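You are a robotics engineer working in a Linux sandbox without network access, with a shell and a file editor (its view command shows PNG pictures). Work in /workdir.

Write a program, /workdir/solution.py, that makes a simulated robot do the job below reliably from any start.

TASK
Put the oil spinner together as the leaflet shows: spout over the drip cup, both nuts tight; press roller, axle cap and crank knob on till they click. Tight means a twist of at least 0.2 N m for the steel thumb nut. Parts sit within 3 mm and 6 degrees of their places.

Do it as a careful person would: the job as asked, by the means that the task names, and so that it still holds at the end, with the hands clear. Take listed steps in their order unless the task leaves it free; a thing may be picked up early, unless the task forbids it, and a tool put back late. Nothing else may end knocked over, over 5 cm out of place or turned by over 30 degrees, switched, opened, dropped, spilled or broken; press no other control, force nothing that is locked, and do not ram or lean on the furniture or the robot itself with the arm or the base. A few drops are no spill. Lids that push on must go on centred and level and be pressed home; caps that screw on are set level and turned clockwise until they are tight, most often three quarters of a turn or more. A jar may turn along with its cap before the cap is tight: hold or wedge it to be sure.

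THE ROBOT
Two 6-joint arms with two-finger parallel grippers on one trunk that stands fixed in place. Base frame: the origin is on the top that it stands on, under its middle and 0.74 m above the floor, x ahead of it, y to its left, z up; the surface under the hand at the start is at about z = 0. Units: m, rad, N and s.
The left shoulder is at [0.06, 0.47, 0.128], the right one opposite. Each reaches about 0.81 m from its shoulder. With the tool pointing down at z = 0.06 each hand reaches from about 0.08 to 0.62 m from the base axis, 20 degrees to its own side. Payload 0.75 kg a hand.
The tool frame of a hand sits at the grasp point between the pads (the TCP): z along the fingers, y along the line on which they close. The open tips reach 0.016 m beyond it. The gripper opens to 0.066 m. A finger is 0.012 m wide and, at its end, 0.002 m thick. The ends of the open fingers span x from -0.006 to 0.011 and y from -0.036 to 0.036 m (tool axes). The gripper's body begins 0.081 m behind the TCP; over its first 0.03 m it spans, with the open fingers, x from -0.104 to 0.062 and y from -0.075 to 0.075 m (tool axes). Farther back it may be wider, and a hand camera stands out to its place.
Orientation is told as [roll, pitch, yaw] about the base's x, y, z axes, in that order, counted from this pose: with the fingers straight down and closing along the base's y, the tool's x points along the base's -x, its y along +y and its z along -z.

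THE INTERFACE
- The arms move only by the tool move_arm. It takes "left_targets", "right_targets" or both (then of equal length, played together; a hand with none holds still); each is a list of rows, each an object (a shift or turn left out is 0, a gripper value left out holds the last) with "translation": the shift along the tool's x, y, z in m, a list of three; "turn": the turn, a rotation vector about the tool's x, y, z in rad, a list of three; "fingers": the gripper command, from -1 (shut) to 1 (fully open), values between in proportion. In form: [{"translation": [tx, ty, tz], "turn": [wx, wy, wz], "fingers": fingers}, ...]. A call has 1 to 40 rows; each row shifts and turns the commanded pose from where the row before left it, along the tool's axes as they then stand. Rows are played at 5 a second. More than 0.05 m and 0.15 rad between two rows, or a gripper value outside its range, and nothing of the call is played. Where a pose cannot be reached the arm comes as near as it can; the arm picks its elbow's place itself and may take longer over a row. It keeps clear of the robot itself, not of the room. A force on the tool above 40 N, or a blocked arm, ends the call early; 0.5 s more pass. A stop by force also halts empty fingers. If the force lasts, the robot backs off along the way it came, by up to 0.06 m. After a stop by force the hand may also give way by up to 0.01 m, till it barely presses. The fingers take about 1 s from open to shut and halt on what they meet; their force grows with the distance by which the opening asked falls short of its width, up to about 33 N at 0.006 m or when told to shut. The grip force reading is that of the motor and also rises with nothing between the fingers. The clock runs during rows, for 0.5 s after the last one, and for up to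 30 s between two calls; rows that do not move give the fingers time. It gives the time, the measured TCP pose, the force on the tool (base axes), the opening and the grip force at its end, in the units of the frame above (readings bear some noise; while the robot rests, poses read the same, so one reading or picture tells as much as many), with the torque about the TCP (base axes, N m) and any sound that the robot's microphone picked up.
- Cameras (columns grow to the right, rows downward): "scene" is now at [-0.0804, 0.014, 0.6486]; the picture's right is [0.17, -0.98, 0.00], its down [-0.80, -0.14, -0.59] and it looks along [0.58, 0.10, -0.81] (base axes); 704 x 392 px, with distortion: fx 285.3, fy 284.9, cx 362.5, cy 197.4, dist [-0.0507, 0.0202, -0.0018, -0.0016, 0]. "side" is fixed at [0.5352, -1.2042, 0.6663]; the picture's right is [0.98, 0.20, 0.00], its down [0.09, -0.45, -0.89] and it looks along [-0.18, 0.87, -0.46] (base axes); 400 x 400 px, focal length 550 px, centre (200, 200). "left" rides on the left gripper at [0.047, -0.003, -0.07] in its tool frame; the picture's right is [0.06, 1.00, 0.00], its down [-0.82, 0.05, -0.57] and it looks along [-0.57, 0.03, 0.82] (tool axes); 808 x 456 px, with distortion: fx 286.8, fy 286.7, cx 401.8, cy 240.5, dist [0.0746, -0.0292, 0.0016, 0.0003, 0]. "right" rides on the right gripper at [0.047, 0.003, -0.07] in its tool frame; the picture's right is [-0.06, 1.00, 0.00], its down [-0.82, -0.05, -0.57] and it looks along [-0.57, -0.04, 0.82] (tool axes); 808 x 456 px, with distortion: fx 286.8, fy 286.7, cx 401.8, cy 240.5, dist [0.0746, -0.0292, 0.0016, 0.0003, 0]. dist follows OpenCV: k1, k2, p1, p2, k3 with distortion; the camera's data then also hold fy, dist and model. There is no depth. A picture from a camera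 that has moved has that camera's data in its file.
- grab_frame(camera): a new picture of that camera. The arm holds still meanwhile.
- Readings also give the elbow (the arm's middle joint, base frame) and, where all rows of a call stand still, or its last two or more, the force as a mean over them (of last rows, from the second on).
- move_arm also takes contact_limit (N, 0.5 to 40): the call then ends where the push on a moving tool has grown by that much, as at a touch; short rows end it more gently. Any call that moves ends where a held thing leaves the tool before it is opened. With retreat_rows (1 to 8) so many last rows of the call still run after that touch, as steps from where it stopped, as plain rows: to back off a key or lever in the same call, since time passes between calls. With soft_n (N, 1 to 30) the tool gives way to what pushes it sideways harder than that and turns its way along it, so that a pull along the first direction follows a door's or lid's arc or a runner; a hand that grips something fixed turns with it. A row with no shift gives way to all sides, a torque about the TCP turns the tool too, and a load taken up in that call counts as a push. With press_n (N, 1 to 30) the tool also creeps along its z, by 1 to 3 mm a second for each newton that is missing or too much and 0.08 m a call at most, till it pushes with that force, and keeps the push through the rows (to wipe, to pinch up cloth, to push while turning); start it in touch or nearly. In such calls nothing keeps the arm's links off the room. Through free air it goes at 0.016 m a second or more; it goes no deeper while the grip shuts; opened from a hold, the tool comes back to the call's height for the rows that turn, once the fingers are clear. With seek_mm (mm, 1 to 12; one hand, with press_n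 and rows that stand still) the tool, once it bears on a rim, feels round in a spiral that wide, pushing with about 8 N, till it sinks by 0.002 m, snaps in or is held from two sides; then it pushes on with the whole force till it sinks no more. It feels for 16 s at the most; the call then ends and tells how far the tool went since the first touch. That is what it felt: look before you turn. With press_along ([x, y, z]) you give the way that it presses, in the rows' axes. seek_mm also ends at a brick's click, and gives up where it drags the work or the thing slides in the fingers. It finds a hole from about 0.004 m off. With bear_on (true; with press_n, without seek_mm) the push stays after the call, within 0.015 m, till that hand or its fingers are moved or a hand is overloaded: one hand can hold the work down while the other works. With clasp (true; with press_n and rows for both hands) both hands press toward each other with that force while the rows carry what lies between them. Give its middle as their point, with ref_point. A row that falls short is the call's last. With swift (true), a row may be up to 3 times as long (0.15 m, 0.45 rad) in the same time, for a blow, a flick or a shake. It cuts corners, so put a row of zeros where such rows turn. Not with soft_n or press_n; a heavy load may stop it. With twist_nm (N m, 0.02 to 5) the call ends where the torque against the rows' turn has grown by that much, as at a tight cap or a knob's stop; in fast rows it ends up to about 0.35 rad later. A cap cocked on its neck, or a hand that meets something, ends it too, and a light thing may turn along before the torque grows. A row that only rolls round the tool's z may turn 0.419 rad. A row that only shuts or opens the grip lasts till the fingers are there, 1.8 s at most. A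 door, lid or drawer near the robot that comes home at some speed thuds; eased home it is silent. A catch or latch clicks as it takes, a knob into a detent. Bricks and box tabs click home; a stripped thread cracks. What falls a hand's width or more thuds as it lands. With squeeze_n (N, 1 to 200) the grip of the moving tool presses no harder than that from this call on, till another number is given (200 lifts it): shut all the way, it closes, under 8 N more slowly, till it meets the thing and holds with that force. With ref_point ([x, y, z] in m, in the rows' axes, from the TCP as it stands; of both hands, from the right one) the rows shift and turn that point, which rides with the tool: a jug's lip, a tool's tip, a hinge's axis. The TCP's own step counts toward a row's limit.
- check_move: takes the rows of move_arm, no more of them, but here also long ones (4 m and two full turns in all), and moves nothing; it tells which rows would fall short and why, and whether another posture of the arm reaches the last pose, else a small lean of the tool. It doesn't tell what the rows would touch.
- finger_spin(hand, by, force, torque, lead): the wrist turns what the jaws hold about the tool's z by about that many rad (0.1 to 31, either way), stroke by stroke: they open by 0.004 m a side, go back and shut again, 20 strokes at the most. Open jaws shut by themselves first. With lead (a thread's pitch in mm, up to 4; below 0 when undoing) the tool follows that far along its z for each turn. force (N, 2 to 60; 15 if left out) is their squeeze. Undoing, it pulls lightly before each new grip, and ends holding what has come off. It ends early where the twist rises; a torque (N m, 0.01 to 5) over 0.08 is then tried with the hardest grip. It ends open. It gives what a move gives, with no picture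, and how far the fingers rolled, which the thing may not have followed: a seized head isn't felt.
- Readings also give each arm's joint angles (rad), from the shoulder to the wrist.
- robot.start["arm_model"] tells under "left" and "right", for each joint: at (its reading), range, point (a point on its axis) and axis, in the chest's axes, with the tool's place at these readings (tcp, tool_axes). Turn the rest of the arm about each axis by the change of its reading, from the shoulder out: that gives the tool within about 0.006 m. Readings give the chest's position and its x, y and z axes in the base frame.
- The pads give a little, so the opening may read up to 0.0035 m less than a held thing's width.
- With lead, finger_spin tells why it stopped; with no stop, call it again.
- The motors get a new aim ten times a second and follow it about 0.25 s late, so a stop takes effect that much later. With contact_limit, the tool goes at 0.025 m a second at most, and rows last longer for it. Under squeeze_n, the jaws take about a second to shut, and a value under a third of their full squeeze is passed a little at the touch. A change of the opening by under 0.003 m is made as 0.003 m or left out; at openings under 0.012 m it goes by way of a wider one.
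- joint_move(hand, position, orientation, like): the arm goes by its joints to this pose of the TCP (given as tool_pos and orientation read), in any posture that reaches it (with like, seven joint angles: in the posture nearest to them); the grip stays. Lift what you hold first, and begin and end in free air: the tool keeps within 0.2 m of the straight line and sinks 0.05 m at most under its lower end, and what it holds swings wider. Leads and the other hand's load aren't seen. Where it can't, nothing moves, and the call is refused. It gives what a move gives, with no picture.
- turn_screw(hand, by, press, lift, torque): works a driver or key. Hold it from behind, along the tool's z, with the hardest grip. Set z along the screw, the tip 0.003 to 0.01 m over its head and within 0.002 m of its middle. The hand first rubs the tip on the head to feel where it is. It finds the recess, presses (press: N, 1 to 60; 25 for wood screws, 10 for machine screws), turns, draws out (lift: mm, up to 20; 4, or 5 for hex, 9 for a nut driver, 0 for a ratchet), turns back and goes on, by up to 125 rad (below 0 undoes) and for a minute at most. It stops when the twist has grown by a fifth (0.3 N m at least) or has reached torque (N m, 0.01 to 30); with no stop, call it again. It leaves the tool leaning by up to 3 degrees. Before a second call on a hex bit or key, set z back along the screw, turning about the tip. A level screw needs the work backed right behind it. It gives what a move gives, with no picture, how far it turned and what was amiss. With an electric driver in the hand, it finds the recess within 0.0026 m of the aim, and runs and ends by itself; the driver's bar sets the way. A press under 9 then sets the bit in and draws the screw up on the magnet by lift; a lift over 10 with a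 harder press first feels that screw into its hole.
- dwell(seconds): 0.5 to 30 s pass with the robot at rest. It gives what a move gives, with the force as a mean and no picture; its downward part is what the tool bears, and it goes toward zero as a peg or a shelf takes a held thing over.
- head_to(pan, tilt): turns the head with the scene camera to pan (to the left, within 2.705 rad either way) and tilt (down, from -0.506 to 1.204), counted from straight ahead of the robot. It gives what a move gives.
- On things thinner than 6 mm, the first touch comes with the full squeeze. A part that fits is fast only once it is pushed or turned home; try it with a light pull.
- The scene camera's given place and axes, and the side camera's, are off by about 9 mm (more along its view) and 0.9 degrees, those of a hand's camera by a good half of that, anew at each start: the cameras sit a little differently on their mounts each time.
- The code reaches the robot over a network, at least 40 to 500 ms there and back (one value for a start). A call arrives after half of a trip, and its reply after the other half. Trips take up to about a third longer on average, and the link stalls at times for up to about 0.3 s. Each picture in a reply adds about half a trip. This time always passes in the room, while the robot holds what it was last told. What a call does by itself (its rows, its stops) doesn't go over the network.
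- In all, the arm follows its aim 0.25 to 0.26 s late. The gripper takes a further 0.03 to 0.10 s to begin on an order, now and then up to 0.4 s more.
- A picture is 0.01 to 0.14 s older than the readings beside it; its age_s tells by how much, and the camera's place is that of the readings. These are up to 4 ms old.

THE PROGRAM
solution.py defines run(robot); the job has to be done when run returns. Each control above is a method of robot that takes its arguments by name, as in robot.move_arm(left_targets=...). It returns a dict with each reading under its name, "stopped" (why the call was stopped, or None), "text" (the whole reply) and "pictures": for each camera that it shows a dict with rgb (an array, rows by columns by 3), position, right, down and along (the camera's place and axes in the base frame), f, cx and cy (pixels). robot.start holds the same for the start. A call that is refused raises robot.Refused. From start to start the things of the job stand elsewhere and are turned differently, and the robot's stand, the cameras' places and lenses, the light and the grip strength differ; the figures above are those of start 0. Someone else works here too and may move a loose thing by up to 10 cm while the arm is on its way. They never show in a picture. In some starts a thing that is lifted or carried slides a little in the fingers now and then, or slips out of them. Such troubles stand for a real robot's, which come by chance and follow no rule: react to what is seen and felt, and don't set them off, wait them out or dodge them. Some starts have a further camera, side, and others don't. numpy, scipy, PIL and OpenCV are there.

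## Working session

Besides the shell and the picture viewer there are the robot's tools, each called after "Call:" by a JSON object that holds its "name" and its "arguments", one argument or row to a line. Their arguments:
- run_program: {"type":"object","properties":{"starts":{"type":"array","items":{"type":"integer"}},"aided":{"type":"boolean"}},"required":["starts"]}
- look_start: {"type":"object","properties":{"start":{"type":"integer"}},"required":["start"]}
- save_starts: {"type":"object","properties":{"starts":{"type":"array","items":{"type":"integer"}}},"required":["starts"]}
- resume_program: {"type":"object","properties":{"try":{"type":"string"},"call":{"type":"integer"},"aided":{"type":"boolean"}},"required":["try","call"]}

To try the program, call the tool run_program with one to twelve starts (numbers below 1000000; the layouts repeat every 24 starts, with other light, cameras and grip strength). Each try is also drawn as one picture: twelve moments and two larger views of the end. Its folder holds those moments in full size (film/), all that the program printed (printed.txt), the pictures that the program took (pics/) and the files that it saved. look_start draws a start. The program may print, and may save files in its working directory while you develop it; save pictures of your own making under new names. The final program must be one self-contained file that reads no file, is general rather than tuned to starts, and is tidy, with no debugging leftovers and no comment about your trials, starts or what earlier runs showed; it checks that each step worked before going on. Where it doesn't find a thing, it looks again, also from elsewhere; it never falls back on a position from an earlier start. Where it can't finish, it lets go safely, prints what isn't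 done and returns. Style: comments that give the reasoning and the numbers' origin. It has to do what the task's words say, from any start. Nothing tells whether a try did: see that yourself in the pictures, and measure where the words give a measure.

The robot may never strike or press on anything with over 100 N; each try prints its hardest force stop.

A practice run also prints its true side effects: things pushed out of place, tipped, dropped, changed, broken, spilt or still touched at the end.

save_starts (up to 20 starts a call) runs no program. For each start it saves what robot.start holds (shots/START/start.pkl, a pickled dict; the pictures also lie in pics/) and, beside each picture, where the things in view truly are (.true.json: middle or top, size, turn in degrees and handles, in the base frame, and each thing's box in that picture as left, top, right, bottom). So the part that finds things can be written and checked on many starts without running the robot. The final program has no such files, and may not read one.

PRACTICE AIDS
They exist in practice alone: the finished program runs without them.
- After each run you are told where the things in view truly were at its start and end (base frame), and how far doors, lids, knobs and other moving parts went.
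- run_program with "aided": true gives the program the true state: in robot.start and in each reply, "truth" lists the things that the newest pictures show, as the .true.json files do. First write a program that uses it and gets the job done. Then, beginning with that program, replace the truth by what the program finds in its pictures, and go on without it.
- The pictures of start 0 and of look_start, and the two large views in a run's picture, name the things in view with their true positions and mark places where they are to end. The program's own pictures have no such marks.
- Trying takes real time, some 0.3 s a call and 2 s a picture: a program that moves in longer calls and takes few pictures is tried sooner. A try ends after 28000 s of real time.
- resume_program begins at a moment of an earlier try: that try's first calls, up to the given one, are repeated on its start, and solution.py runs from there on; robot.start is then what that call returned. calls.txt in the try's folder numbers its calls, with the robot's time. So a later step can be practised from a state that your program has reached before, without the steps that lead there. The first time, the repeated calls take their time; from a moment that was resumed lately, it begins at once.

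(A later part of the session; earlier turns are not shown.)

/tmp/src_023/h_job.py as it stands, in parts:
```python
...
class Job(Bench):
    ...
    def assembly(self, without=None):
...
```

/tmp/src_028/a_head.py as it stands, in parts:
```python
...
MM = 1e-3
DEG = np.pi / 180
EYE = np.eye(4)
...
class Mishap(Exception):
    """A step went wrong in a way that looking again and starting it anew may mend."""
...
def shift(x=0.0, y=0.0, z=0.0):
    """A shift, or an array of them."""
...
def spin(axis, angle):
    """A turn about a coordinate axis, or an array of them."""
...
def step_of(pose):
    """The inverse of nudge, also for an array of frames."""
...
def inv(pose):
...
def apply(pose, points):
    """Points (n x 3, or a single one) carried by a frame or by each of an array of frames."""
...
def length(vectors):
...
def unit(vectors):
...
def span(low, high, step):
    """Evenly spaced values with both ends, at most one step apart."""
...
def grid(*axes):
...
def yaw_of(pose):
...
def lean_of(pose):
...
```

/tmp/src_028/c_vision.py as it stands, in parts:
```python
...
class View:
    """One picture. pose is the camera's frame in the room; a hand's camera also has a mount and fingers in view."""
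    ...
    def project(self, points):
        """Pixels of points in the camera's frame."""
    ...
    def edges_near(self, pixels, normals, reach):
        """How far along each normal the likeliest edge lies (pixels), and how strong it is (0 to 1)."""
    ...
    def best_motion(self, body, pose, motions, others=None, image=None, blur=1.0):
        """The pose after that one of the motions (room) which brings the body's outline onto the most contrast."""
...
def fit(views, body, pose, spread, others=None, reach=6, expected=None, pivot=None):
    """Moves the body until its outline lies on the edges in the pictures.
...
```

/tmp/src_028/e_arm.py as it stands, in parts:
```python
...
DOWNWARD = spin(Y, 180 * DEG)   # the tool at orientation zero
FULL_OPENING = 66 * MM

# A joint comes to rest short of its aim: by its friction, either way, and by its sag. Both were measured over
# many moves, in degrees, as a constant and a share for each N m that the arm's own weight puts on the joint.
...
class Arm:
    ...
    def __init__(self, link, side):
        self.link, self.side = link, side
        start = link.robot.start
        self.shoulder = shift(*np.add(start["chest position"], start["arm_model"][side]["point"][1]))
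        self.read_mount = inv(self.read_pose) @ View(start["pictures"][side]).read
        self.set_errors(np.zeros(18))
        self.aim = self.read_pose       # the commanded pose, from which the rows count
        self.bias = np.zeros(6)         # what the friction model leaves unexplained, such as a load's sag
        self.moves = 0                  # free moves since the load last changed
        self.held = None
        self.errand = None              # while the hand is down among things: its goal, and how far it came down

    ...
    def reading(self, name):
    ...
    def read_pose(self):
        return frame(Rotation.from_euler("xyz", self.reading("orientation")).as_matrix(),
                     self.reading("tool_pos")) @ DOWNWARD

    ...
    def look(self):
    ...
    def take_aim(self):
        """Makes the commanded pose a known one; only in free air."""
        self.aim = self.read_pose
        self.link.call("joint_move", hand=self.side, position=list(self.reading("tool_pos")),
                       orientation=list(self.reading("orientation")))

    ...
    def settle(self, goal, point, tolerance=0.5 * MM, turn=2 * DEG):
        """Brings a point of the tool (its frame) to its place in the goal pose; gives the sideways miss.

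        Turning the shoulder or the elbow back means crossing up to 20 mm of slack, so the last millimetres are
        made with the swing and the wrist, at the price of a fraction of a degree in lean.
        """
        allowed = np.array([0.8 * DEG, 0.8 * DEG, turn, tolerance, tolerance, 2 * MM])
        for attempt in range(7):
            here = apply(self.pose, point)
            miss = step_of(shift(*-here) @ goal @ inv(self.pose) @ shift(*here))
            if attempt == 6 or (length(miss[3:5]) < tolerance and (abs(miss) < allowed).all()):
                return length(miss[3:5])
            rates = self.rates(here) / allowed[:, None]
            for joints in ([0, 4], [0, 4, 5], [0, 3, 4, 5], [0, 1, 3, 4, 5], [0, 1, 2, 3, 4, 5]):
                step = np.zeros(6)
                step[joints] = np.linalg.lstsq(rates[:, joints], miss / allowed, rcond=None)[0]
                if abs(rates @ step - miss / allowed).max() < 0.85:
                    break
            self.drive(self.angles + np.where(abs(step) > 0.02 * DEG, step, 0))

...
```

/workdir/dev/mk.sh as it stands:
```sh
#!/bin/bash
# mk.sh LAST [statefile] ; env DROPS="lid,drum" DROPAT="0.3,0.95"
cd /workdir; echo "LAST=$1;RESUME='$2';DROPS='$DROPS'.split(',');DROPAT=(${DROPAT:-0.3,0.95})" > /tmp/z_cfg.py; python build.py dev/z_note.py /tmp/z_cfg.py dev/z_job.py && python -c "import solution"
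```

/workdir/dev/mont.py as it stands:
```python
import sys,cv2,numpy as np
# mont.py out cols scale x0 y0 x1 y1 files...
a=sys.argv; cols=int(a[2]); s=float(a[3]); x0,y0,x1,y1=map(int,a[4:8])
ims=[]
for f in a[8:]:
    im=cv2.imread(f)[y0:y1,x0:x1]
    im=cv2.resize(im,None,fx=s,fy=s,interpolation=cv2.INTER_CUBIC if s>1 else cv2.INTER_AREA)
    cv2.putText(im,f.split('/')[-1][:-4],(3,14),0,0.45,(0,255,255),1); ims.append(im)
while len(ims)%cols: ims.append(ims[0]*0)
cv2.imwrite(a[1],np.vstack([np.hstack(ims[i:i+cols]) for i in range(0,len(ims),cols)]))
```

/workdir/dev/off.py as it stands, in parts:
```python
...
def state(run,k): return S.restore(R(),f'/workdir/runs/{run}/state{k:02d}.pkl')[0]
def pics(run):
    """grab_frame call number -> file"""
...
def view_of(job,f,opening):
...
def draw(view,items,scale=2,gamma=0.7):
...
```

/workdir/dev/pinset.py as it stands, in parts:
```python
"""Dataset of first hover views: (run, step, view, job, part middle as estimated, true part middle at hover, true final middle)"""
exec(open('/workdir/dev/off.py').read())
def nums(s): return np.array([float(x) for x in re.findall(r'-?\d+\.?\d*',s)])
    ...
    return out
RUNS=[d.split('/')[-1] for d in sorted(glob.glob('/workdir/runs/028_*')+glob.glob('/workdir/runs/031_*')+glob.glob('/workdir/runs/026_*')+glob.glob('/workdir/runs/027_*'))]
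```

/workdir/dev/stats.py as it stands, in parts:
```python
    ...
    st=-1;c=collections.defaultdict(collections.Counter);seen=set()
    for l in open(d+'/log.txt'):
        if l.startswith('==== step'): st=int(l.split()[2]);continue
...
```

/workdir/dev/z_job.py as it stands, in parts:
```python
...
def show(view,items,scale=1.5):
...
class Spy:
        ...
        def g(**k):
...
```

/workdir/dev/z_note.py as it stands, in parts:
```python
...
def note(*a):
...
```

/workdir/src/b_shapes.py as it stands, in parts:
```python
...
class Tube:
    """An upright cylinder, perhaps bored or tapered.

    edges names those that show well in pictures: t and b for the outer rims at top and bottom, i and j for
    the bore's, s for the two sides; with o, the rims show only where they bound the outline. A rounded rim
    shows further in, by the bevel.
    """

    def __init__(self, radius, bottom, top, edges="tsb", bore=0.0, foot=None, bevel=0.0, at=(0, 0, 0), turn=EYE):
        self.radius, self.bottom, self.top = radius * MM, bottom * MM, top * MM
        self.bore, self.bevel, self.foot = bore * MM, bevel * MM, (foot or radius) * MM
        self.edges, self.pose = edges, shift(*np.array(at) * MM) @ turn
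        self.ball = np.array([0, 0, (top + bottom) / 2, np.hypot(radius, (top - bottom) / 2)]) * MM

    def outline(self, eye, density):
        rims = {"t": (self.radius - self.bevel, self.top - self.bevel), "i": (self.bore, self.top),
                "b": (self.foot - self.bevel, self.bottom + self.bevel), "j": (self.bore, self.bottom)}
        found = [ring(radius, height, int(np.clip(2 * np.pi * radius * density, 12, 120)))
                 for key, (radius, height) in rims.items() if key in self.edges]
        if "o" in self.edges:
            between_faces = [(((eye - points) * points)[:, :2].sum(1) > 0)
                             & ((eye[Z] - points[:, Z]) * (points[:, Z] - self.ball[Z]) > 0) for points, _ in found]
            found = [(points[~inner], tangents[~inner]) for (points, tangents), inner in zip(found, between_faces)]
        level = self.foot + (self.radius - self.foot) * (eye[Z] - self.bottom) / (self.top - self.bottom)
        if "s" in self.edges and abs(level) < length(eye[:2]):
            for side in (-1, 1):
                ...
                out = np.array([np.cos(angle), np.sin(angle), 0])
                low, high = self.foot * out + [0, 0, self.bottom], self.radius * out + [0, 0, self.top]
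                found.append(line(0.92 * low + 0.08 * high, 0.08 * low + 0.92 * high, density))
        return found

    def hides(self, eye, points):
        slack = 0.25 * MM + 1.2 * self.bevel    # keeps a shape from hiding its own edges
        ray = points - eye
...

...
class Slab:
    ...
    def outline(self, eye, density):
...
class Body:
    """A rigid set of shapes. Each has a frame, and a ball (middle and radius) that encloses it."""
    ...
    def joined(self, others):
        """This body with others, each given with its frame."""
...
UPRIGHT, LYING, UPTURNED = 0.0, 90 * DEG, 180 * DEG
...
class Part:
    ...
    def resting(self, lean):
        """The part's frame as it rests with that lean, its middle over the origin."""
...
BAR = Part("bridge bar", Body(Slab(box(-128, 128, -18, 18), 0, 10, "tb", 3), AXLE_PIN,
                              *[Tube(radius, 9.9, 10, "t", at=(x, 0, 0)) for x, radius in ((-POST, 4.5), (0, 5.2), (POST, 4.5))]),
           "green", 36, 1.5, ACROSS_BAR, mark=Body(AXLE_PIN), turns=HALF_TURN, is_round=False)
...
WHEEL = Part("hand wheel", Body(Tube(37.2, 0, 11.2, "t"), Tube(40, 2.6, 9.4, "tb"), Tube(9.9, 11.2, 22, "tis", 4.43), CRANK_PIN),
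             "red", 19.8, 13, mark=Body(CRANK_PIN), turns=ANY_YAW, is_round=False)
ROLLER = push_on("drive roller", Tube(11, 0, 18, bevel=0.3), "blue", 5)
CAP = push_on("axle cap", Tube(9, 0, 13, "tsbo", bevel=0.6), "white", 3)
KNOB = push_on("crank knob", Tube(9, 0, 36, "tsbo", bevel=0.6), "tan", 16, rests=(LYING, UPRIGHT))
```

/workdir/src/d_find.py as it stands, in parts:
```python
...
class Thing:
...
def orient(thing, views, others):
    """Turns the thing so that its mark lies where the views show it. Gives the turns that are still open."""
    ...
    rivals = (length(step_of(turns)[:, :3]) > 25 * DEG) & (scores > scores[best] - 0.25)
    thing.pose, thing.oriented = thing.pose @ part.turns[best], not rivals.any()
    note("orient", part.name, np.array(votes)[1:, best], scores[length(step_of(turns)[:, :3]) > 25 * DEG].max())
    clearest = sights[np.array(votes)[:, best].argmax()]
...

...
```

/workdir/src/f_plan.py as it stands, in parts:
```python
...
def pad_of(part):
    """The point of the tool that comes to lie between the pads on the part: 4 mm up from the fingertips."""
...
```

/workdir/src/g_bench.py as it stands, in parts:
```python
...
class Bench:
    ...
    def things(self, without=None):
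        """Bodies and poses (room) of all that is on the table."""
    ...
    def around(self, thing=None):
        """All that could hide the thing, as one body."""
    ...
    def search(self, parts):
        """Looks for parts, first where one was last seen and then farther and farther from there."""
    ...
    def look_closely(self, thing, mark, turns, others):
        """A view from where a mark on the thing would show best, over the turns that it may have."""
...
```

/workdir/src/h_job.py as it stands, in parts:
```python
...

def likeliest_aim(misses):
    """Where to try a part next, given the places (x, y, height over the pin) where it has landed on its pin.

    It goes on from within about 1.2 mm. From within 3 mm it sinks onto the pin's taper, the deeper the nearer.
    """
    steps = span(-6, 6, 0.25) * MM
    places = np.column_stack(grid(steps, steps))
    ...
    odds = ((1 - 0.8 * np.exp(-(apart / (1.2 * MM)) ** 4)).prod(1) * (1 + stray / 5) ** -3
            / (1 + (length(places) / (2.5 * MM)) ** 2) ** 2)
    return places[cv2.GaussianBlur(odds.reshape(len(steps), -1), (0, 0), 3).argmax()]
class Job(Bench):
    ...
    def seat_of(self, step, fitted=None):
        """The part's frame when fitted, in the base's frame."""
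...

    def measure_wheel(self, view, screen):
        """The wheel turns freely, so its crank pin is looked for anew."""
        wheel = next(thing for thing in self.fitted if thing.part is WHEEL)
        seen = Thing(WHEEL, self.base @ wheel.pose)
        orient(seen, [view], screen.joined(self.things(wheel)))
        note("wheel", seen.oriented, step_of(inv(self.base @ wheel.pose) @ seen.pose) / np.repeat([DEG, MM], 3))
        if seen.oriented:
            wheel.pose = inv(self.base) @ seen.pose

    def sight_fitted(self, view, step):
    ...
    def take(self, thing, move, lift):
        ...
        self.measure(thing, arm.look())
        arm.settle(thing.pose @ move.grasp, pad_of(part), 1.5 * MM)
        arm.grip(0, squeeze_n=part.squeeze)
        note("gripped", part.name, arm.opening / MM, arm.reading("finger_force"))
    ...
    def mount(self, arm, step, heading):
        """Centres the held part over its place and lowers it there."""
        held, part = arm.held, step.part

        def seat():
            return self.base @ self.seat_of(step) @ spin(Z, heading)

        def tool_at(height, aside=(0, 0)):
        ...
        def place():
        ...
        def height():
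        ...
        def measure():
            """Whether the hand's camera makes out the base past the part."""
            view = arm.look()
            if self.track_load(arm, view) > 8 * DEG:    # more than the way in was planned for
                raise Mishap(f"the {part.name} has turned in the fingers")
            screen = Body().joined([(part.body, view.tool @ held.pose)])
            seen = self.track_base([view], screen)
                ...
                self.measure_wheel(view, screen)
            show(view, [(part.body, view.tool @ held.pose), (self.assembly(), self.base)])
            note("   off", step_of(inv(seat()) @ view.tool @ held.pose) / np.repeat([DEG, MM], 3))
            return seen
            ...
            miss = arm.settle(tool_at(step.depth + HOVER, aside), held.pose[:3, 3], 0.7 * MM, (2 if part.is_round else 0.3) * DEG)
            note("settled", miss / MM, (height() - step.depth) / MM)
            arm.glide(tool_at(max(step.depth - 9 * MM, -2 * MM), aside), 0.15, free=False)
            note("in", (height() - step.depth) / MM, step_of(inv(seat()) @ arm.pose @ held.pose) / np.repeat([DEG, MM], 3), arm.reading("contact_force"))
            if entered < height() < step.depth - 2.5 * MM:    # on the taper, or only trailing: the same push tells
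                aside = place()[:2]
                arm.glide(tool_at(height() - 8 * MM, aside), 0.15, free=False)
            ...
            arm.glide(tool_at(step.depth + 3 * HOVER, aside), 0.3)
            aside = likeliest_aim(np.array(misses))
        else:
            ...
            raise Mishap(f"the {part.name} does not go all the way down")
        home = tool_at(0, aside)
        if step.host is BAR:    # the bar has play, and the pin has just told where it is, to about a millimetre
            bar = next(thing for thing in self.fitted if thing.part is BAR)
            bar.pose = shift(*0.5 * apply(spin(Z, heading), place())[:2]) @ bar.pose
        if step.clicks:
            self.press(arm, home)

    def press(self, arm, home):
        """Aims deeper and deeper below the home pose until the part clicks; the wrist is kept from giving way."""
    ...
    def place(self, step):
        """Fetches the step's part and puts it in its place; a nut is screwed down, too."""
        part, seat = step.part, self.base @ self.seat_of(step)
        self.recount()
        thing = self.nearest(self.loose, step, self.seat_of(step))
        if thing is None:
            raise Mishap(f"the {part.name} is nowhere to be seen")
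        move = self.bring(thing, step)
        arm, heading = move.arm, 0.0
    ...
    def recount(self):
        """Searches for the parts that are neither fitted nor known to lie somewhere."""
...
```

View /tmp/o.png

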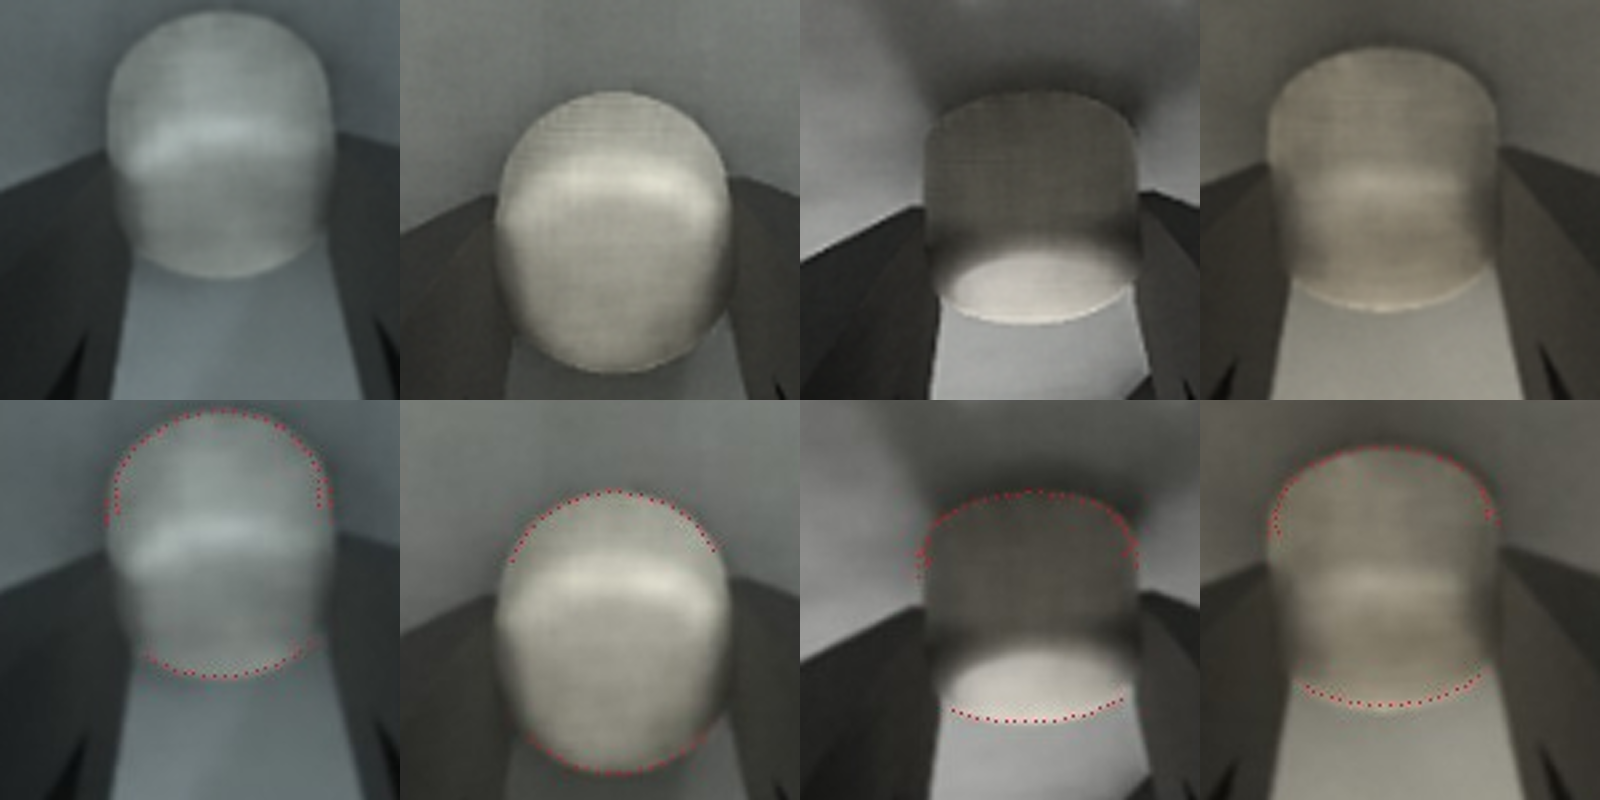

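```bash
cd /workdir && cp -r src /tmp/src_034 && python - <<'E'
import sys;sys.path.insert(0,'/tmp');from ed import sub
sub('src/b_shapes.py','''    edges names those that show well in pictures: t and b for the outer rims at top and bottom, i and j for
    the bore's, s for the two sides; with o, the rims show only where they bound the outline. A rounded rim
    shows further in, by the bevel.
    """''','''    edges names those that show well in pictures: t and b for the outer rims at top and bottom, i and j for
    the bore's, s for the two sides. A rim that is not sharp shows further in, by the bevel. With o the rims
    are rounded with the bevel as their radius, and show only where they bound the outline.
    """''')
sub('src/b_shapes.py','''        if "o" in self.edges:
            between_faces = [(((eye - points) * points)[:, :2].sum(1) > 0)
                             & ((eye[Z] - points[:, Z]) * (points[:, Z] - self.ball[Z]) > 0) for points, _ in found]
            found = [(points[~inner], tangents[~inner]) for (points, tangents), inner in zip(found, between_faces)]
''','''        for k, (points, tangents) in enumerate(found if "o" in self.edges else []):
            out = unit(np.cross(tangents, points - eye))    # to where the line of sight grazes the rounding
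            out *= np.sign((out * points)[:, :2].sum(1, keepdims=True))
            bounds = out[:, Z] * (points[:, Z] - self.ball[Z]) > 0
            found[k] = (points + self.bevel * out)[bounds], tangents[bounds]
''')
sub('src/b_shapes.py','''                low, high = self.foot * out + [0, 0, self.bottom], self.radius * out + [0, 0, self.top]
''','''                low, high = self.foot * out + [0, 0, self.bottom + self.bevel], self.radius * out + [0, 0, self.top - self.bevel]
''')
sub('src/b_shapes.py','''        slack = 0.25 * MM + 1.2 * self.bevel    # keeps a shape from hiding its own edges''','''        slack = 0.25 * MM + min(1.2 * self.bevel, 0.8 * MM)    # keeps a shape from hiding its own edges''')
E
dev/mk.sh 14; cat > /tmp/capf.py <<'E'
exec(open('/workdir/dev/off.py').read())
import itertools
def sets(name,k,part):
    out=[]
    for d in sorted(glob.glob('/workdir/runs/028_*')+glob.glob('/workdir/runs/031_*')):
        run=d.split('/')[-1];L=open(d+'/log.txt').read().split('\n')
        for i,l in enumerate(L):
            if l.startswith('grip '+name):
                call=int(re.search(r'v(\d+)',L[i+1]).group(1))
                try: job=state(run,k)
                except Exception: continue
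                v=view_of(job,pics(run)[call],18*MM);pad=v.tool@shift(*pad_of(part))
                best=None
                for lean in part.rests:
                  for yaw in ([0] if lean==0 else [0,np.pi]):
                    h=np.arctan2(v.tool[1,0],v.tool[0,0])
                    P=shift(*pad[:2,3])@spin(Z,h+yaw)@part.resting(lean)
                    P=v.best_motion(part.body,P,shift(*np.array(grid(span(-12,12,1),span(-12,12,1),[0]))*MM))
                    f=fit([v],part.body,P,(0.01,0.01,3,3,3,1),reach=6)
                    if best is None or f.support*f.count>best.support*best.count: best=f
                if abs(pad[2,3])<0.04 and best.support>0.5: out.append((v,best.pose))
    return out
for name,k,part,H in (('axle cap',12,CAP,13),('crank knob',13,KNOB,36)):
    D=sets(name,k,part);print(name,len(D))
    for r in (0.6,1.2,1.6,2,2.5,3,4):
        b=Body(Tube(9,0,H,'tsbo',bevel=r));res=[];zs=[];su=[]
        for v,P in D:
            f=fit([v],b,P,(1,1,3,3,3,3),reach=4);pts,px,n=v.outline(b,f.pose);g,s=v.edges_near(px,n,2)
            res.append(np.sqrt(np.mean(np.minimum(g[s>0]**2,1))));zs.append(apply(f.pose,(0,0,H*MM/2))[Z]-apply(part.resting(round(lean_of(P)/LYING)*LYING),(0,0,H*MM/2))[Z]);su.append(f.support)
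        print(r,'rms %.3f support %.2f z %.2f +- %.2f'%(np.mean(res),np.mean(su),np.mean(zs)/MM,np.std(zs)/MM))
E
python /tmp/capf.py
```

```text
axle cap 8
0.6 rms 0.379 support 0.84 z -2.19 +- 1.01
1.2 rms 0.316 support 0.88 z -1.09 +- 0.72
1.6 rms 0.280 support 0.90 z -0.41 +- 0.59
2 rms 0.286 support 0.92 z 0.38 +- 0.56
2.5 rms 0.315 support 0.91 z 1.35 +- 0.61
3 rms 0.363 support 0.90 z 2.04 +- 0.80
4 rms 0.467 support 0.64 z -0.36 +- 0.85
crank knob 15
0.6 rms 0.390 support 0.77 z -1.51 +- 1.07
1.2 rms 0.406 support 0.78 z -1.05 +- 0.98
1.6 rms 0.432 support 0.78 z -0.75 +- 0.96
2 rms 0.443 support 0.80 z -0.45 +- 0.90
2.5 rms 0.471 support 0.78 z -0.12 +- 0.99
3 rms 0.488 support 0.74 z 0.28 +- 1.15
4 rms 0.427 support 0.73 z -0.48 +- 1.53
```

```bash
cd /workdir && cat >> /tmp/capf.py <<'E'
ims=[]
b=Body(Tube(9,0,36,'tsbo',bevel=2))
for v,P in D[:12]:
    f=fit([v],b,P,(1,1,3,3,3,3),reach=4);c=v.project(apply(inv(v.pose),apply(f.pose,(0,0,0.018)))).astype(int)
    im=draw(v,[(b,f.pose)],3,0.8);c=c*3;ims.append(cv2.copyMakeBorder(im,300,300,300,300,0)[c[1]+300-240:c[1]+300+240,c[0]+300-130:c[0]+300+130])
cv2.imwrite('/tmp/o.png',np.vstack([np.hstack(ims[:6]),np.hstack(ims[6:12])]))
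E
sed -i "s/for name,k,part,H in (('axle cap',12,CAP,13),('crank knob',13,KNOB,36))/for name,k,part,H in (('crank knob',13,KNOB,36),)/; s/for r in (0.6,1.2,1.6,2,2.5,3,4)/for r in ()/" /tmp/capf.py; python /tmp/capf.py
```

```text
crank knob 15
```

View /tmp/o.png

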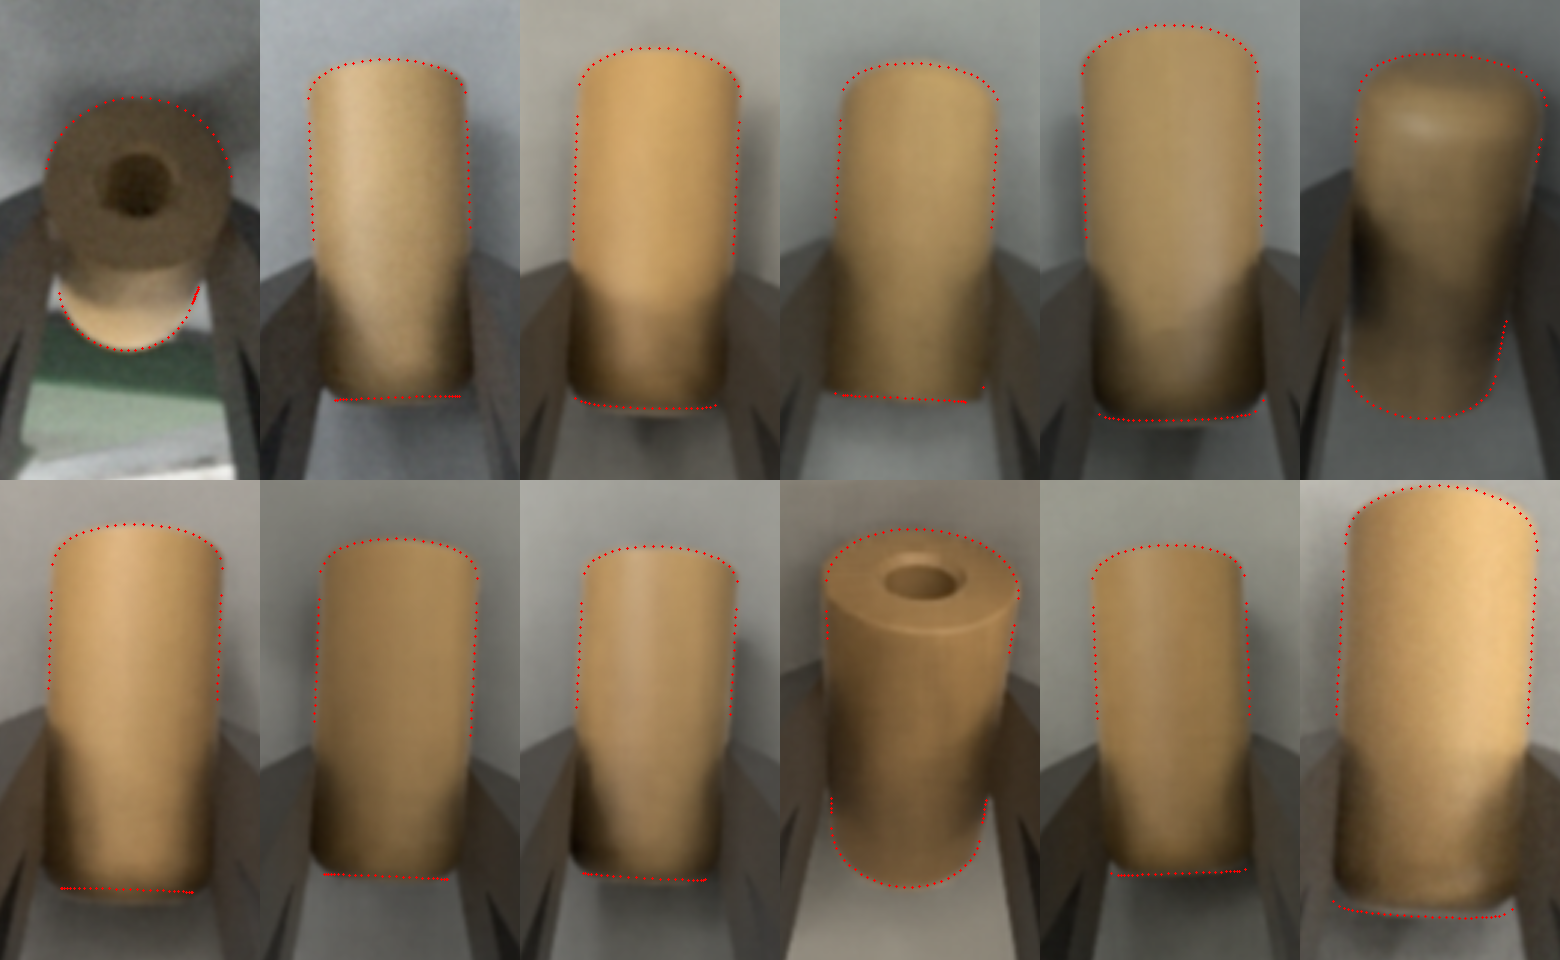

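```bash
cd /workdir && python - <<'E'
import sys;sys.path.insert(0,'/tmp');from ed import sub
sub('src/b_shapes.py','''A rim that is not sharp shows further in, by the bevel. With o the rims
    are rounded with the bevel as their radius, and show only where they bound the outline.
    """''','''A rim that is not sharp shows further in, by the bevel. A dome is the radius
    of a top rim that is well rounded; that rim shows only where it bounds the outline.
    """''')
sub('src/b_shapes.py','''bevel=0.0, at=(0, 0, 0), turn=EYE):
        self.radius, self.bottom, self.top = radius * MM, bottom * MM, top * MM
        self.bore, self.bevel, self.foot = bore * MM, bevel * MM, (foot or radius) * MM
''','''bevel=0.0, dome=0.0, at=(0, 0, 0), turn=EYE):
        self.radius, self.bottom, self.top = radius * MM, bottom * MM, top * MM
        self.bore, self.bevel, self.dome, self.foot = bore * MM, bevel * MM, dome * MM, (foot or radius) * MM
''')
sub('src/b_shapes.py','''        rims = {"t": (self.radius - self.bevel, self.top - self.bevel), "i": (self.bore, self.top),''',
'''        cut = self.dome or self.bevel
        rims = {"t": (self.radius - cut, self.top - cut), "i": (self.bore, self.top),''')
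sub('src/b_shapes.py','''        for k, (points, tangents) in enumerate(found if "o" in self.edges else []):
            out = unit(np.cross(tangents, points - eye))    # to where the line of sight grazes the rounding
            out *= np.sign((out * points)[:, :2].sum(1, keepdims=True))
            bounds = out[:, Z] * (points[:, Z] - self.ball[Z]) > 0
            found[k] = (points + self.bevel * out)[bounds], tangents[bounds]
''','''        if self.dome:
            points, tangents = found[0]
            out = unit(np.cross(tangents, points - eye))    # to where the line of sight grazes the rounding
            out *= np.sign((out * points)[:, :2].sum(1, keepdims=True))
            found[0] = (points + self.dome * out)[out[:, Z] > 0], tangents[out[:, Z] > 0]
''')
sub('src/b_shapes.py','''[0, 0, self.bottom + self.bevel], self.radius * out + [0, 0, self.top - self.bevel]''','''[0, 0, self.bottom], self.radius * out + [0, 0, self.top - self.dome]''')
sub('src/b_shapes.py','''        slack = 0.25 * MM + min(1.2 * self.bevel, 0.8 * MM)    # keeps''','''        slack = 0.25 * MM + 1.2 * self.bevel + 0.25 * self.dome    # keeps''')
sub('src/b_shapes.py','''Tube(9, 0, 13, "tsbo", bevel=0.6)''','''Tube(9, 0, 13, bevel=0.2, dome=3)''')
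sub('src/b_shapes.py','''Tube(9, 0, 36, "tsbo", bevel=0.6)''','''Tube(9, 0, 36, bevel=0.2, dome=3)''')
E
dev/mk.sh 14; python - <<'E'
s=open('/tmp/capf.py').read()
s=s[:s.index('for name,k,part,H')]+'''
for name,k,part,H in (('axle cap',12,CAP,13),('crank knob',13,KNOB,36)):
    D=sets(name,k,part);print(name,len(D))
    for be,r in itertools.product((0.1,0.3,0.6),(2,2.5,3,3.5,4)):
        b=Body(Tube(9,0,H,bevel=be,dome=r));res=[];zs=[];su=[]
        for v,P in D:
            f=fit([v],b,P,(1,1,3,3,3,3),reach=4);pts,px,n=v.outline(b,f.pose);g,s=v.edges_near(px,n,2)
            res.append(np.sqrt(np.mean(np.minimum(g[s>0]**2,1))));zs.append(apply(f.pose,(0,0,H*MM/2))[Z]-apply(part.resting(round(lean_of(P)/LYING)*LYING),(0,0,H*MM/2))[Z]);su.append(f.support)
        print(be,r,'rms %.3f support %.2f z %.2f +- %.2f'%(np.mean(res),np.mean(su),np.mean(zs)/MM,np.std(zs)/MM))
'''
s=s.replace('f.support*f.count>best.support*best.count','f.support>best.support')
open('/tmp/capf.py','w').write(s)
E
python /tmp/capf.py
```

```text
axle cap 10
0.1 2 rms 0.334 support 0.87 z -0.75 +- 0.74
0.1 2.5 rms 0.326 support 0.87 z -0.35 +- 0.50
0.1 3 rms 0.313 support 0.88 z 0.27 +- 0.51
0.1 3.5 rms 0.304 support 0.88 z 0.89 +- 0.52
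0.1 4 rms 0.293 support 0.89 z 1.46 +- 0.55
0.3 2 rms 0.369 support 0.84 z -0.07 +- 0.67
0.3 2.5 rms 0.358 support 0.85 z 0.33 +- 0.53
0.3 3 rms 0.331 support 0.86 z 0.94 +- 0.54
0.3 3.5 rms 0.332 support 0.85 z 1.56 +- 0.60
0.3 4 rms 0.327 support 0.86 z 2.16 +- 0.66
0.6 2 rms 0.449 support 0.78 z 0.71 +- 0.55
0.6 2.5 rms 0.420 support 0.80 z 1.35 +- 0.61
0.6 3 rms 0.403 support 0.80 z 1.98 +- 0.69
0.6 3.5 rms 0.395 support 0.81 z 2.59 +- 0.79
0.6 4 rms 0.405 support 0.80 z 2.93 +- 1.02
crank knob 16
0.1 2 rms 0.426 support 0.80 z -1.41 +- 1.00
0.1 2.5 rms 0.418 support 0.82 z -1.27 +- 0.92
0.1 3 rms 0.408 support 0.83 z -1.12 +- 0.91
0.1 3.5 rms 0.400 support 0.84 z -0.95 +- 0.91
0.1 4 rms 0.402 support 0.83 z -0.76 +- 0.93
0.3 2 rms 0.439 support 0.77 z -0.88 +- 1.00
0.3 2.5 rms 0.422 support 0.79 z -0.74 +- 0.96
0.3 3 rms 0.420 support 0.81 z -0.55 +- 0.89
0.3 3.5 rms 0.426 support 0.80 z -0.32 +- 0.85
0.3 4 rms 0.429 support 0.81 z -0.16 +- 0.88
0.6 2 rms 0.480 support 0.72 z -0.11 +- 1.03
0.6 2.5 rms 0.483 support 0.71 z 0.06 +- 0.96
0.6 3 rms 0.485 support 0.72 z 0.14 +- 0.99
0.6 3.5 rms 0.470 support 0.74 z 0.34 +- 0.87
0.6 4 rms 0.472 support 0.74 z 0.49 +- 0.94
```

```bash
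cd /workdir && python - <<'E'
import sys;sys.path.insert(0,'/tmp');from ed import sub
sub('src/b_shapes.py','Tube(9, 0, 13, bevel=0.2, dome=3)','Tube(9, 0, 13, bevel=0.1, dome=3)')
sub('src/b_shapes.py','Tube(9, 0, 36, bevel=0.2, dome=3)','Tube(9, 0, 36, bevel=0.2, dome=3.5)')
# 1 reading offset
sub('src/e_arm.py','''FULL_OPENING = 66 * MM
''','''FULL_OPENING = 66 * MM
LENS = {"left": np.array([47.25, -2.9, -70.5]) * MM, "right": np.array([47.25, 2.9, -70.5]) * MM}    # as given, tool frame
''')
sub('src/e_arm.py','''        self.read_mount = inv(self.read_pose) @ View(start["pictures"][side]).read
''','''        # The tool's place is read with a fixed offset of about a millimetre, which the camera's place is free of.
        camera, self.offset = View(start["pictures"][side]).read, np.zeros(3)
        self.offset = np.clip(apply(self.read_pose, LENS[side]) - camera[:3, 3], -2 * MM, 2 * MM)
        self.read_mount = inv(self.read_pose) @ camera
''')
sub('src/e_arm.py','''                     self.reading("tool_pos")) @ DOWNWARD''','''                     self.reading("tool_pos") - self.offset) @ DOWNWARD''')
sub('src/e_arm.py','''position=list(self.reading("tool_pos")),''','''position=self.aim[:3, 3].tolist(),''')
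# 3 crank pin needs to be seen
sub('src/d_find.py','''    thing.pose, thing.oriented = thing.pose @ part.turns[best], not rivals.any()
''','''    # Where a mark may be at any angle, not seeing it elsewhere does not tell just where it is.
    thing.pose, thing.oriented = thing.pose @ part.turns[best], not rivals.any() and (len(turns) == 2 or scores[best] > 0.1)
''')
sub('src/h_job.py','''    def measure_wheel(self, view, screen):
        """The wheel turns freely, so its crank pin is looked for anew."""
        wheel = next(thing for thing in self.fitted if thing.part is WHEEL)
        seen = Thing(WHEEL, self.base @ wheel.pose)
        orient(seen, [view], screen.joined(self.things(wheel)))
        note("wheel", seen.oriented, step_of(inv(self.base @ wheel.pose) @ seen.pose) / np.repeat([DEG, MM], 3))
        if seen.oriented:
            wheel.pose = inv(self.base) @ seen.pose
''','''    def measure_wheel(self, view=None, screen=Body()):
        """The wheel turns freely, so its crank pin is looked for anew; without a view, from where it shows best."""
        wheel = next(thing for thing in self.fitted if thing.part is WHEEL)
        for _ in range(1 if view else 3):
            seen, others = Thing(WHEEL, self.base @ wheel.pose), screen.joined(self.things(wheel))
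            orient(seen, [view or self.look_closely(seen, WHEEL.mark, EYE[None], self.around(wheel))], others)
            note("wheel", seen.oriented, step_of(inv(self.base @ wheel.pose) @ seen.pose) / np.repeat([DEG, MM], 3))
            if seen.oriented or not view:
                wheel.pose = wheel.pose @ spin(Z, yaw_of(inv(self.base @ wheel.pose) @ seen.pose))
            if seen.oriented:
                break
''')
sub('src/h_job.py','''        part, seat = step.part, self.base @ self.seat_of(step)
        self.recount()
''','''        self.recount()
        if step.host is WHEEL:
            self.measure_wheel()
        part, seat = step.part, self.base @ self.seat_of(step)
''')
# 2 local fit, search prior
sub('src/h_job.py','''        held, part = arm.held, step.part

        def seat():
            return self.base @ self.seat_of(step) @ spin(Z, heading)
''','''        held, part, drift = arm.held, step.part, np.zeros(2)

        def seat():
            return shift(*drift) @ self.base @ self.seat_of(step) @ spin(Z, heading)
''')
sub('src/h_job.py','''            """Whether the hand's camera makes out the base past the part."""
            view = arm.look()''','''            """Whether the hand's camera makes out the base past the part.

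            What is left of the arm's errors shows as a drift of the spinner round the seat, and is allowed for.
            """
            view = arm.look()''')
sub('src/h_job.py','''            show(view, [(part.body, view.tool @ held.pose), (self.assembly(), self.base)])
            note("   off",''','''            pivot = self.base @ self.seat_of(step)
            near = fit([view], self.assembly(), self.base, (0.01, 0.01, 0.2, 1.5, 1.5, 1), screen, pivot=pivot)
            drift[:] = (near.pose @ self.seat_of(step) - pivot)[:2, 3] * (near.support > 0.4)
            note("   drift", near.support, near.count, (near.pose @ self.seat_of(step) - pivot)[:3, 3] / MM)
            show(view, [(part.body, view.tool @ held.pose), (self.assembly(), near.pose)])
            note("   off",''')
sub('src/h_job.py','''            note("settled", miss / MM, (height() - step.depth) / MM)
''','''            note("settled", miss / MM, (height() - step.depth) / MM)
            if miss > 1.3 * MM:    # it has sunk onto the pin on its way
                note("RESETTLE")
                continue
''')
sub('src/h_job.py','''            aside = likeliest_aim(np.array(misses))''','''            aside = likeliest_aim(np.array(misses), unit((inv(seat()) @ arm.pose)[:2, X]))''')
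sub('src/h_job.py','''def likeliest_aim(misses):''','''def likeliest_aim(misses, sight):''')
sub('src/h_job.py','''the deeper the nearer.
    """''','''the deeper the nearer.
    The first aim is least sure along the camera's line of sight.
    """''')
sub('src/h_job.py','''            / (1 + (length(places) / (2.5 * MM)) ** 2) ** 2)''','''            / (1 + (length(places - 0.35 * np.outer(places @ sight, sight)) / (2 * MM)) ** 2) ** 2)''')
sub('src/h_job.py','''        home = tool_at(0, aside)
        if step.host is BAR:    # the bar has play, and the pin has just told where it is, to about a millimetre
            bar = next(thing for thing in self.fitted if thing.part is BAR)
            bar.pose = shift(*0.5 * apply(spin(Z, heading), place())[:2]) @ bar.pose
        if step.clicks:
            self.press(arm, home)''','''        if step.clicks:
            self.press(arm, tool_at(0, aside))''')
# 5
sub('src/h_job.py','''        arm.settle(thing.pose @ move.grasp, pad_of(part), 1.5 * MM)
''','''        if arm.settle(thing.pose @ move.grasp, pad_of(part), 1.5 * MM) > 4 * MM:
            raise Mishap(f"the hand does not get to the {part.name}")
''')
E
dev/mk.sh 14; dev/st.sh 031_start9 12 | head -70
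```

```text
==== step 12 call 677 time 1218.40 cpu 52.05
chain axle cap 3.96 [('left', np.int64(9))]
move axle cap left True 37.00
measure axle cap 0.50 [-0.08 0.03 0.03]
 hole [0. -1.]
measure axle cap 0.31 [0.18 -0.01 0. ]
 hole [0. -1.]
gripped axle cap 0.00 21.60
MISHAP the fingers did not shut on the axle cap 
spot 0.64 0.64
chain axle cap 4.69 [('left', np.int64(9))]
move axle cap left True 37.00
measure axle cap 0.67 [-0.64 4.76 0.02]
 hole [0. -1.]
measure axle cap 0.33 [-0.39 -1.87 0.02]
 hole [0. -1.]
gripped axle cap 0.00 21.20
MISHAP the fingers did not shut on the axle cap 
spot 0.65 0.65
chain axle cap 5.05 [('left', np.int64(10))]
move axle cap left True 45.00
measure axle cap 0.00 [8. 4. 0.]
MISHAP the axle cap is no longer where it was 
spot 0.64 0.64
found axle cap 0.86 [0.18 -0.15 0.01] 0.00
orient axle cap [0.] -0.96
chain axle cap 3.57 [('left', np.int64(8))]
move axle cap left True 30.00
measure axle cap 0.51 [0.08 -0.21 0.04]
 hole [0. -1.]
measure axle cap 0.30 [0.36 -0.8 0.01]
 hole [0. -1.]
gripped axle cap 17.10 27.00
 T [188.66 -293.72 7. ] tilt 0 yaw -36.00 [0.0, 0.013] inhand err [-1.88 1.13 0.45]
grip axle cap 0.69 58 [0. 0.02 -0. 1.05 -0.06 0.08] free 0.81 [0.12 2.63 -0.06 0.08 0.03 -0.38]
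 T [52.68 -11.04 218. ] tilt 1 yaw -14.00 [0.211, 0.224] inhand err [-0.89 -0.02 1.16]
slip? axle cap 0.72 0.74 [0.7 -1.27 -0.5 0.64 -0.12 -1.45] 17.10 votes 60 0 0 0
base 0.00 0 [0. 0. 0. 0.] 0.00
 off [-0.84 0.42 -1.13 -10.19 1.35 30.2 ]
 T [52.68 -11.04 217. ] tilt 1 yaw -14.00 [0.21, 0.224] inhand err [-0.89 -0.02 0.16]
spot 0.63 0.63
 T [51.12 -7.79 205. ] tilt 1 yaw -13.00 [0.198, 0.212] inhand err [-0.85 -0.09 0.46]
slip? axle cap 0.80 0.53 [-0.44 -0.33 0.23 0.57 -0.09 -1.42] 17.10 votes 60 0 0 0
base 0.00 0 [0. 0. 0. 0.] 0.00
 off [-0.46 0.63 -0.25 -6.73 2.05 17.62]
settled 1.95 1.08
in -1.39 [-1.12 -0.14 0.16 -1.13 1.27 6.61] [2.2, -4.0, 11.2]
BLOCKED
 T [50.82 -2.7 201. ] tilt 3 yaw -13.00 [0.193, 0.208] inhand err [-0.44 0.13 0.81]
slip? axle cap 0.75 1.03 [-0.41 -2.59 0.22 0.71 -0.04 -2. ] 17.10 votes 60 17 0 17
SLIPPED
base 0.00 0 [0. 0. 0. 0.] 0.00
 off [-1.95 -0.85 -0.19 -2.46 2.17 14.51]
settled 1.11 2.58
 >> 753 move_arm heard: snap
in -7.52 [-0.26 0.18 0.07 -0.24 0.2 0.48] [-4.8, 7.2, 4.4]
 T [53.08 -1. 187. ] tilt 0 yaw -13.00 [0.181, 0.194] 
base 0.00 0 [0. 0. 0. 0.] 0.00
 heights 0.81 0.81 1.56 1.63
seated axle cap 0.43 0.81 78 [0.16 0.03 0. 0.08 -0.75 1.56]
```

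```bash
cd /workdir && sed -n '678,700p' runs/031_start9/calls.txt | cut -c1-150; awk '/==== step/{p=($3==12)} p' runs/031_start9/log.txt | grep "\[v0" | head -4; ls runs/031_start9/v06[89]* runs/031_start9/v07[01]*; python dev/mont.py /tmp/o.png 3 1.2 380 60 820 460 $(ls runs/031_start9/v06[89]* runs/031_start9/v07[01]* | head -6)
```

```text
678 1223.4 s move_arm
679 1223.6 s grab_frame
680 1225.4 s move_arm
681 1225.5 s grab_frame
682 1226.9 s move_arm
683 1228.0 s move_arm
684 1229.1 s move_arm
685 1230.2 s move_arm
686 1231.2 s move_arm
687 1232.3 s move_arm
688 1233.6 s move_arm
689 1235.0 s move_arm
690 1236.7 s move_arm
691 1243.4 s move_arm
692 1244.7 s move_arm
693 1244.8 s grab_frame
694 1250.6 s move_arm
695 1250.7 s grab_frame
696 1253.0 s move_arm
697 1253.1 s grab_frame
698 1254.3 s move_arm
699 1255.4 s move_arm
700 1256.5 s move_arm
      [v0679_087]
      [v0681_088]
      [v0695_089]
      [v0697_090]
runs/031_start9/v0681_088.jpg
runs/031_start9/v0695_089.jpg
runs/031_start9/v0697_090.jpg
runs/031_start9/v0711_091.jpg
```

View /tmp/o.png

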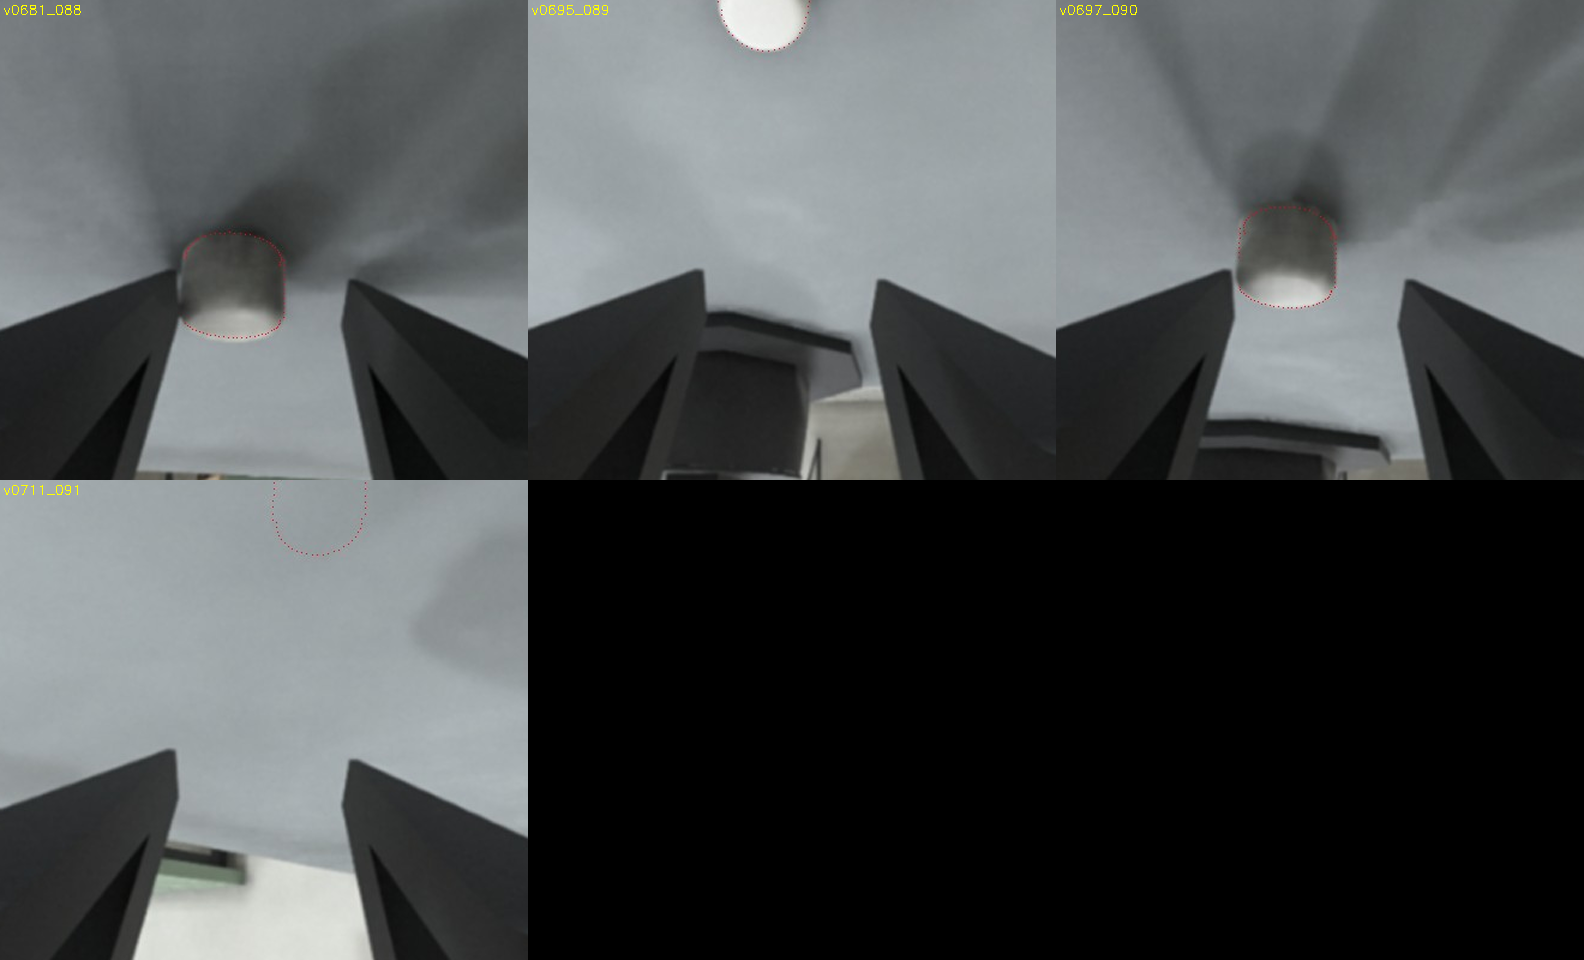

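```bash
cd /workdir && python - <<'E'
import sys;sys.path.insert(0,'/tmp');from ed import sub
sub('src/e_arm.py','''            if attempt == 6 or (length''','''            if attempt > 2: note("      settle", attempt, miss / np.repeat([DEG, MM], 3), self.angles / DEG, self.bias / DEG, self.reading("contact_force"))
            if attempt == 6 or (length''')
E
sed -i 's/if attempt > 2: note/if attempt >= SETTLELOG: note/' src/e_arm.py; echo "SETTLELOG=0" >> dev/z_note.py; echo "Arm.offset=np.zeros(3)" >> dev/z_note.py; dev/mk.sh 13 /workdir/runs/031_start9/state12.pkl
```

```text
(no output)
```

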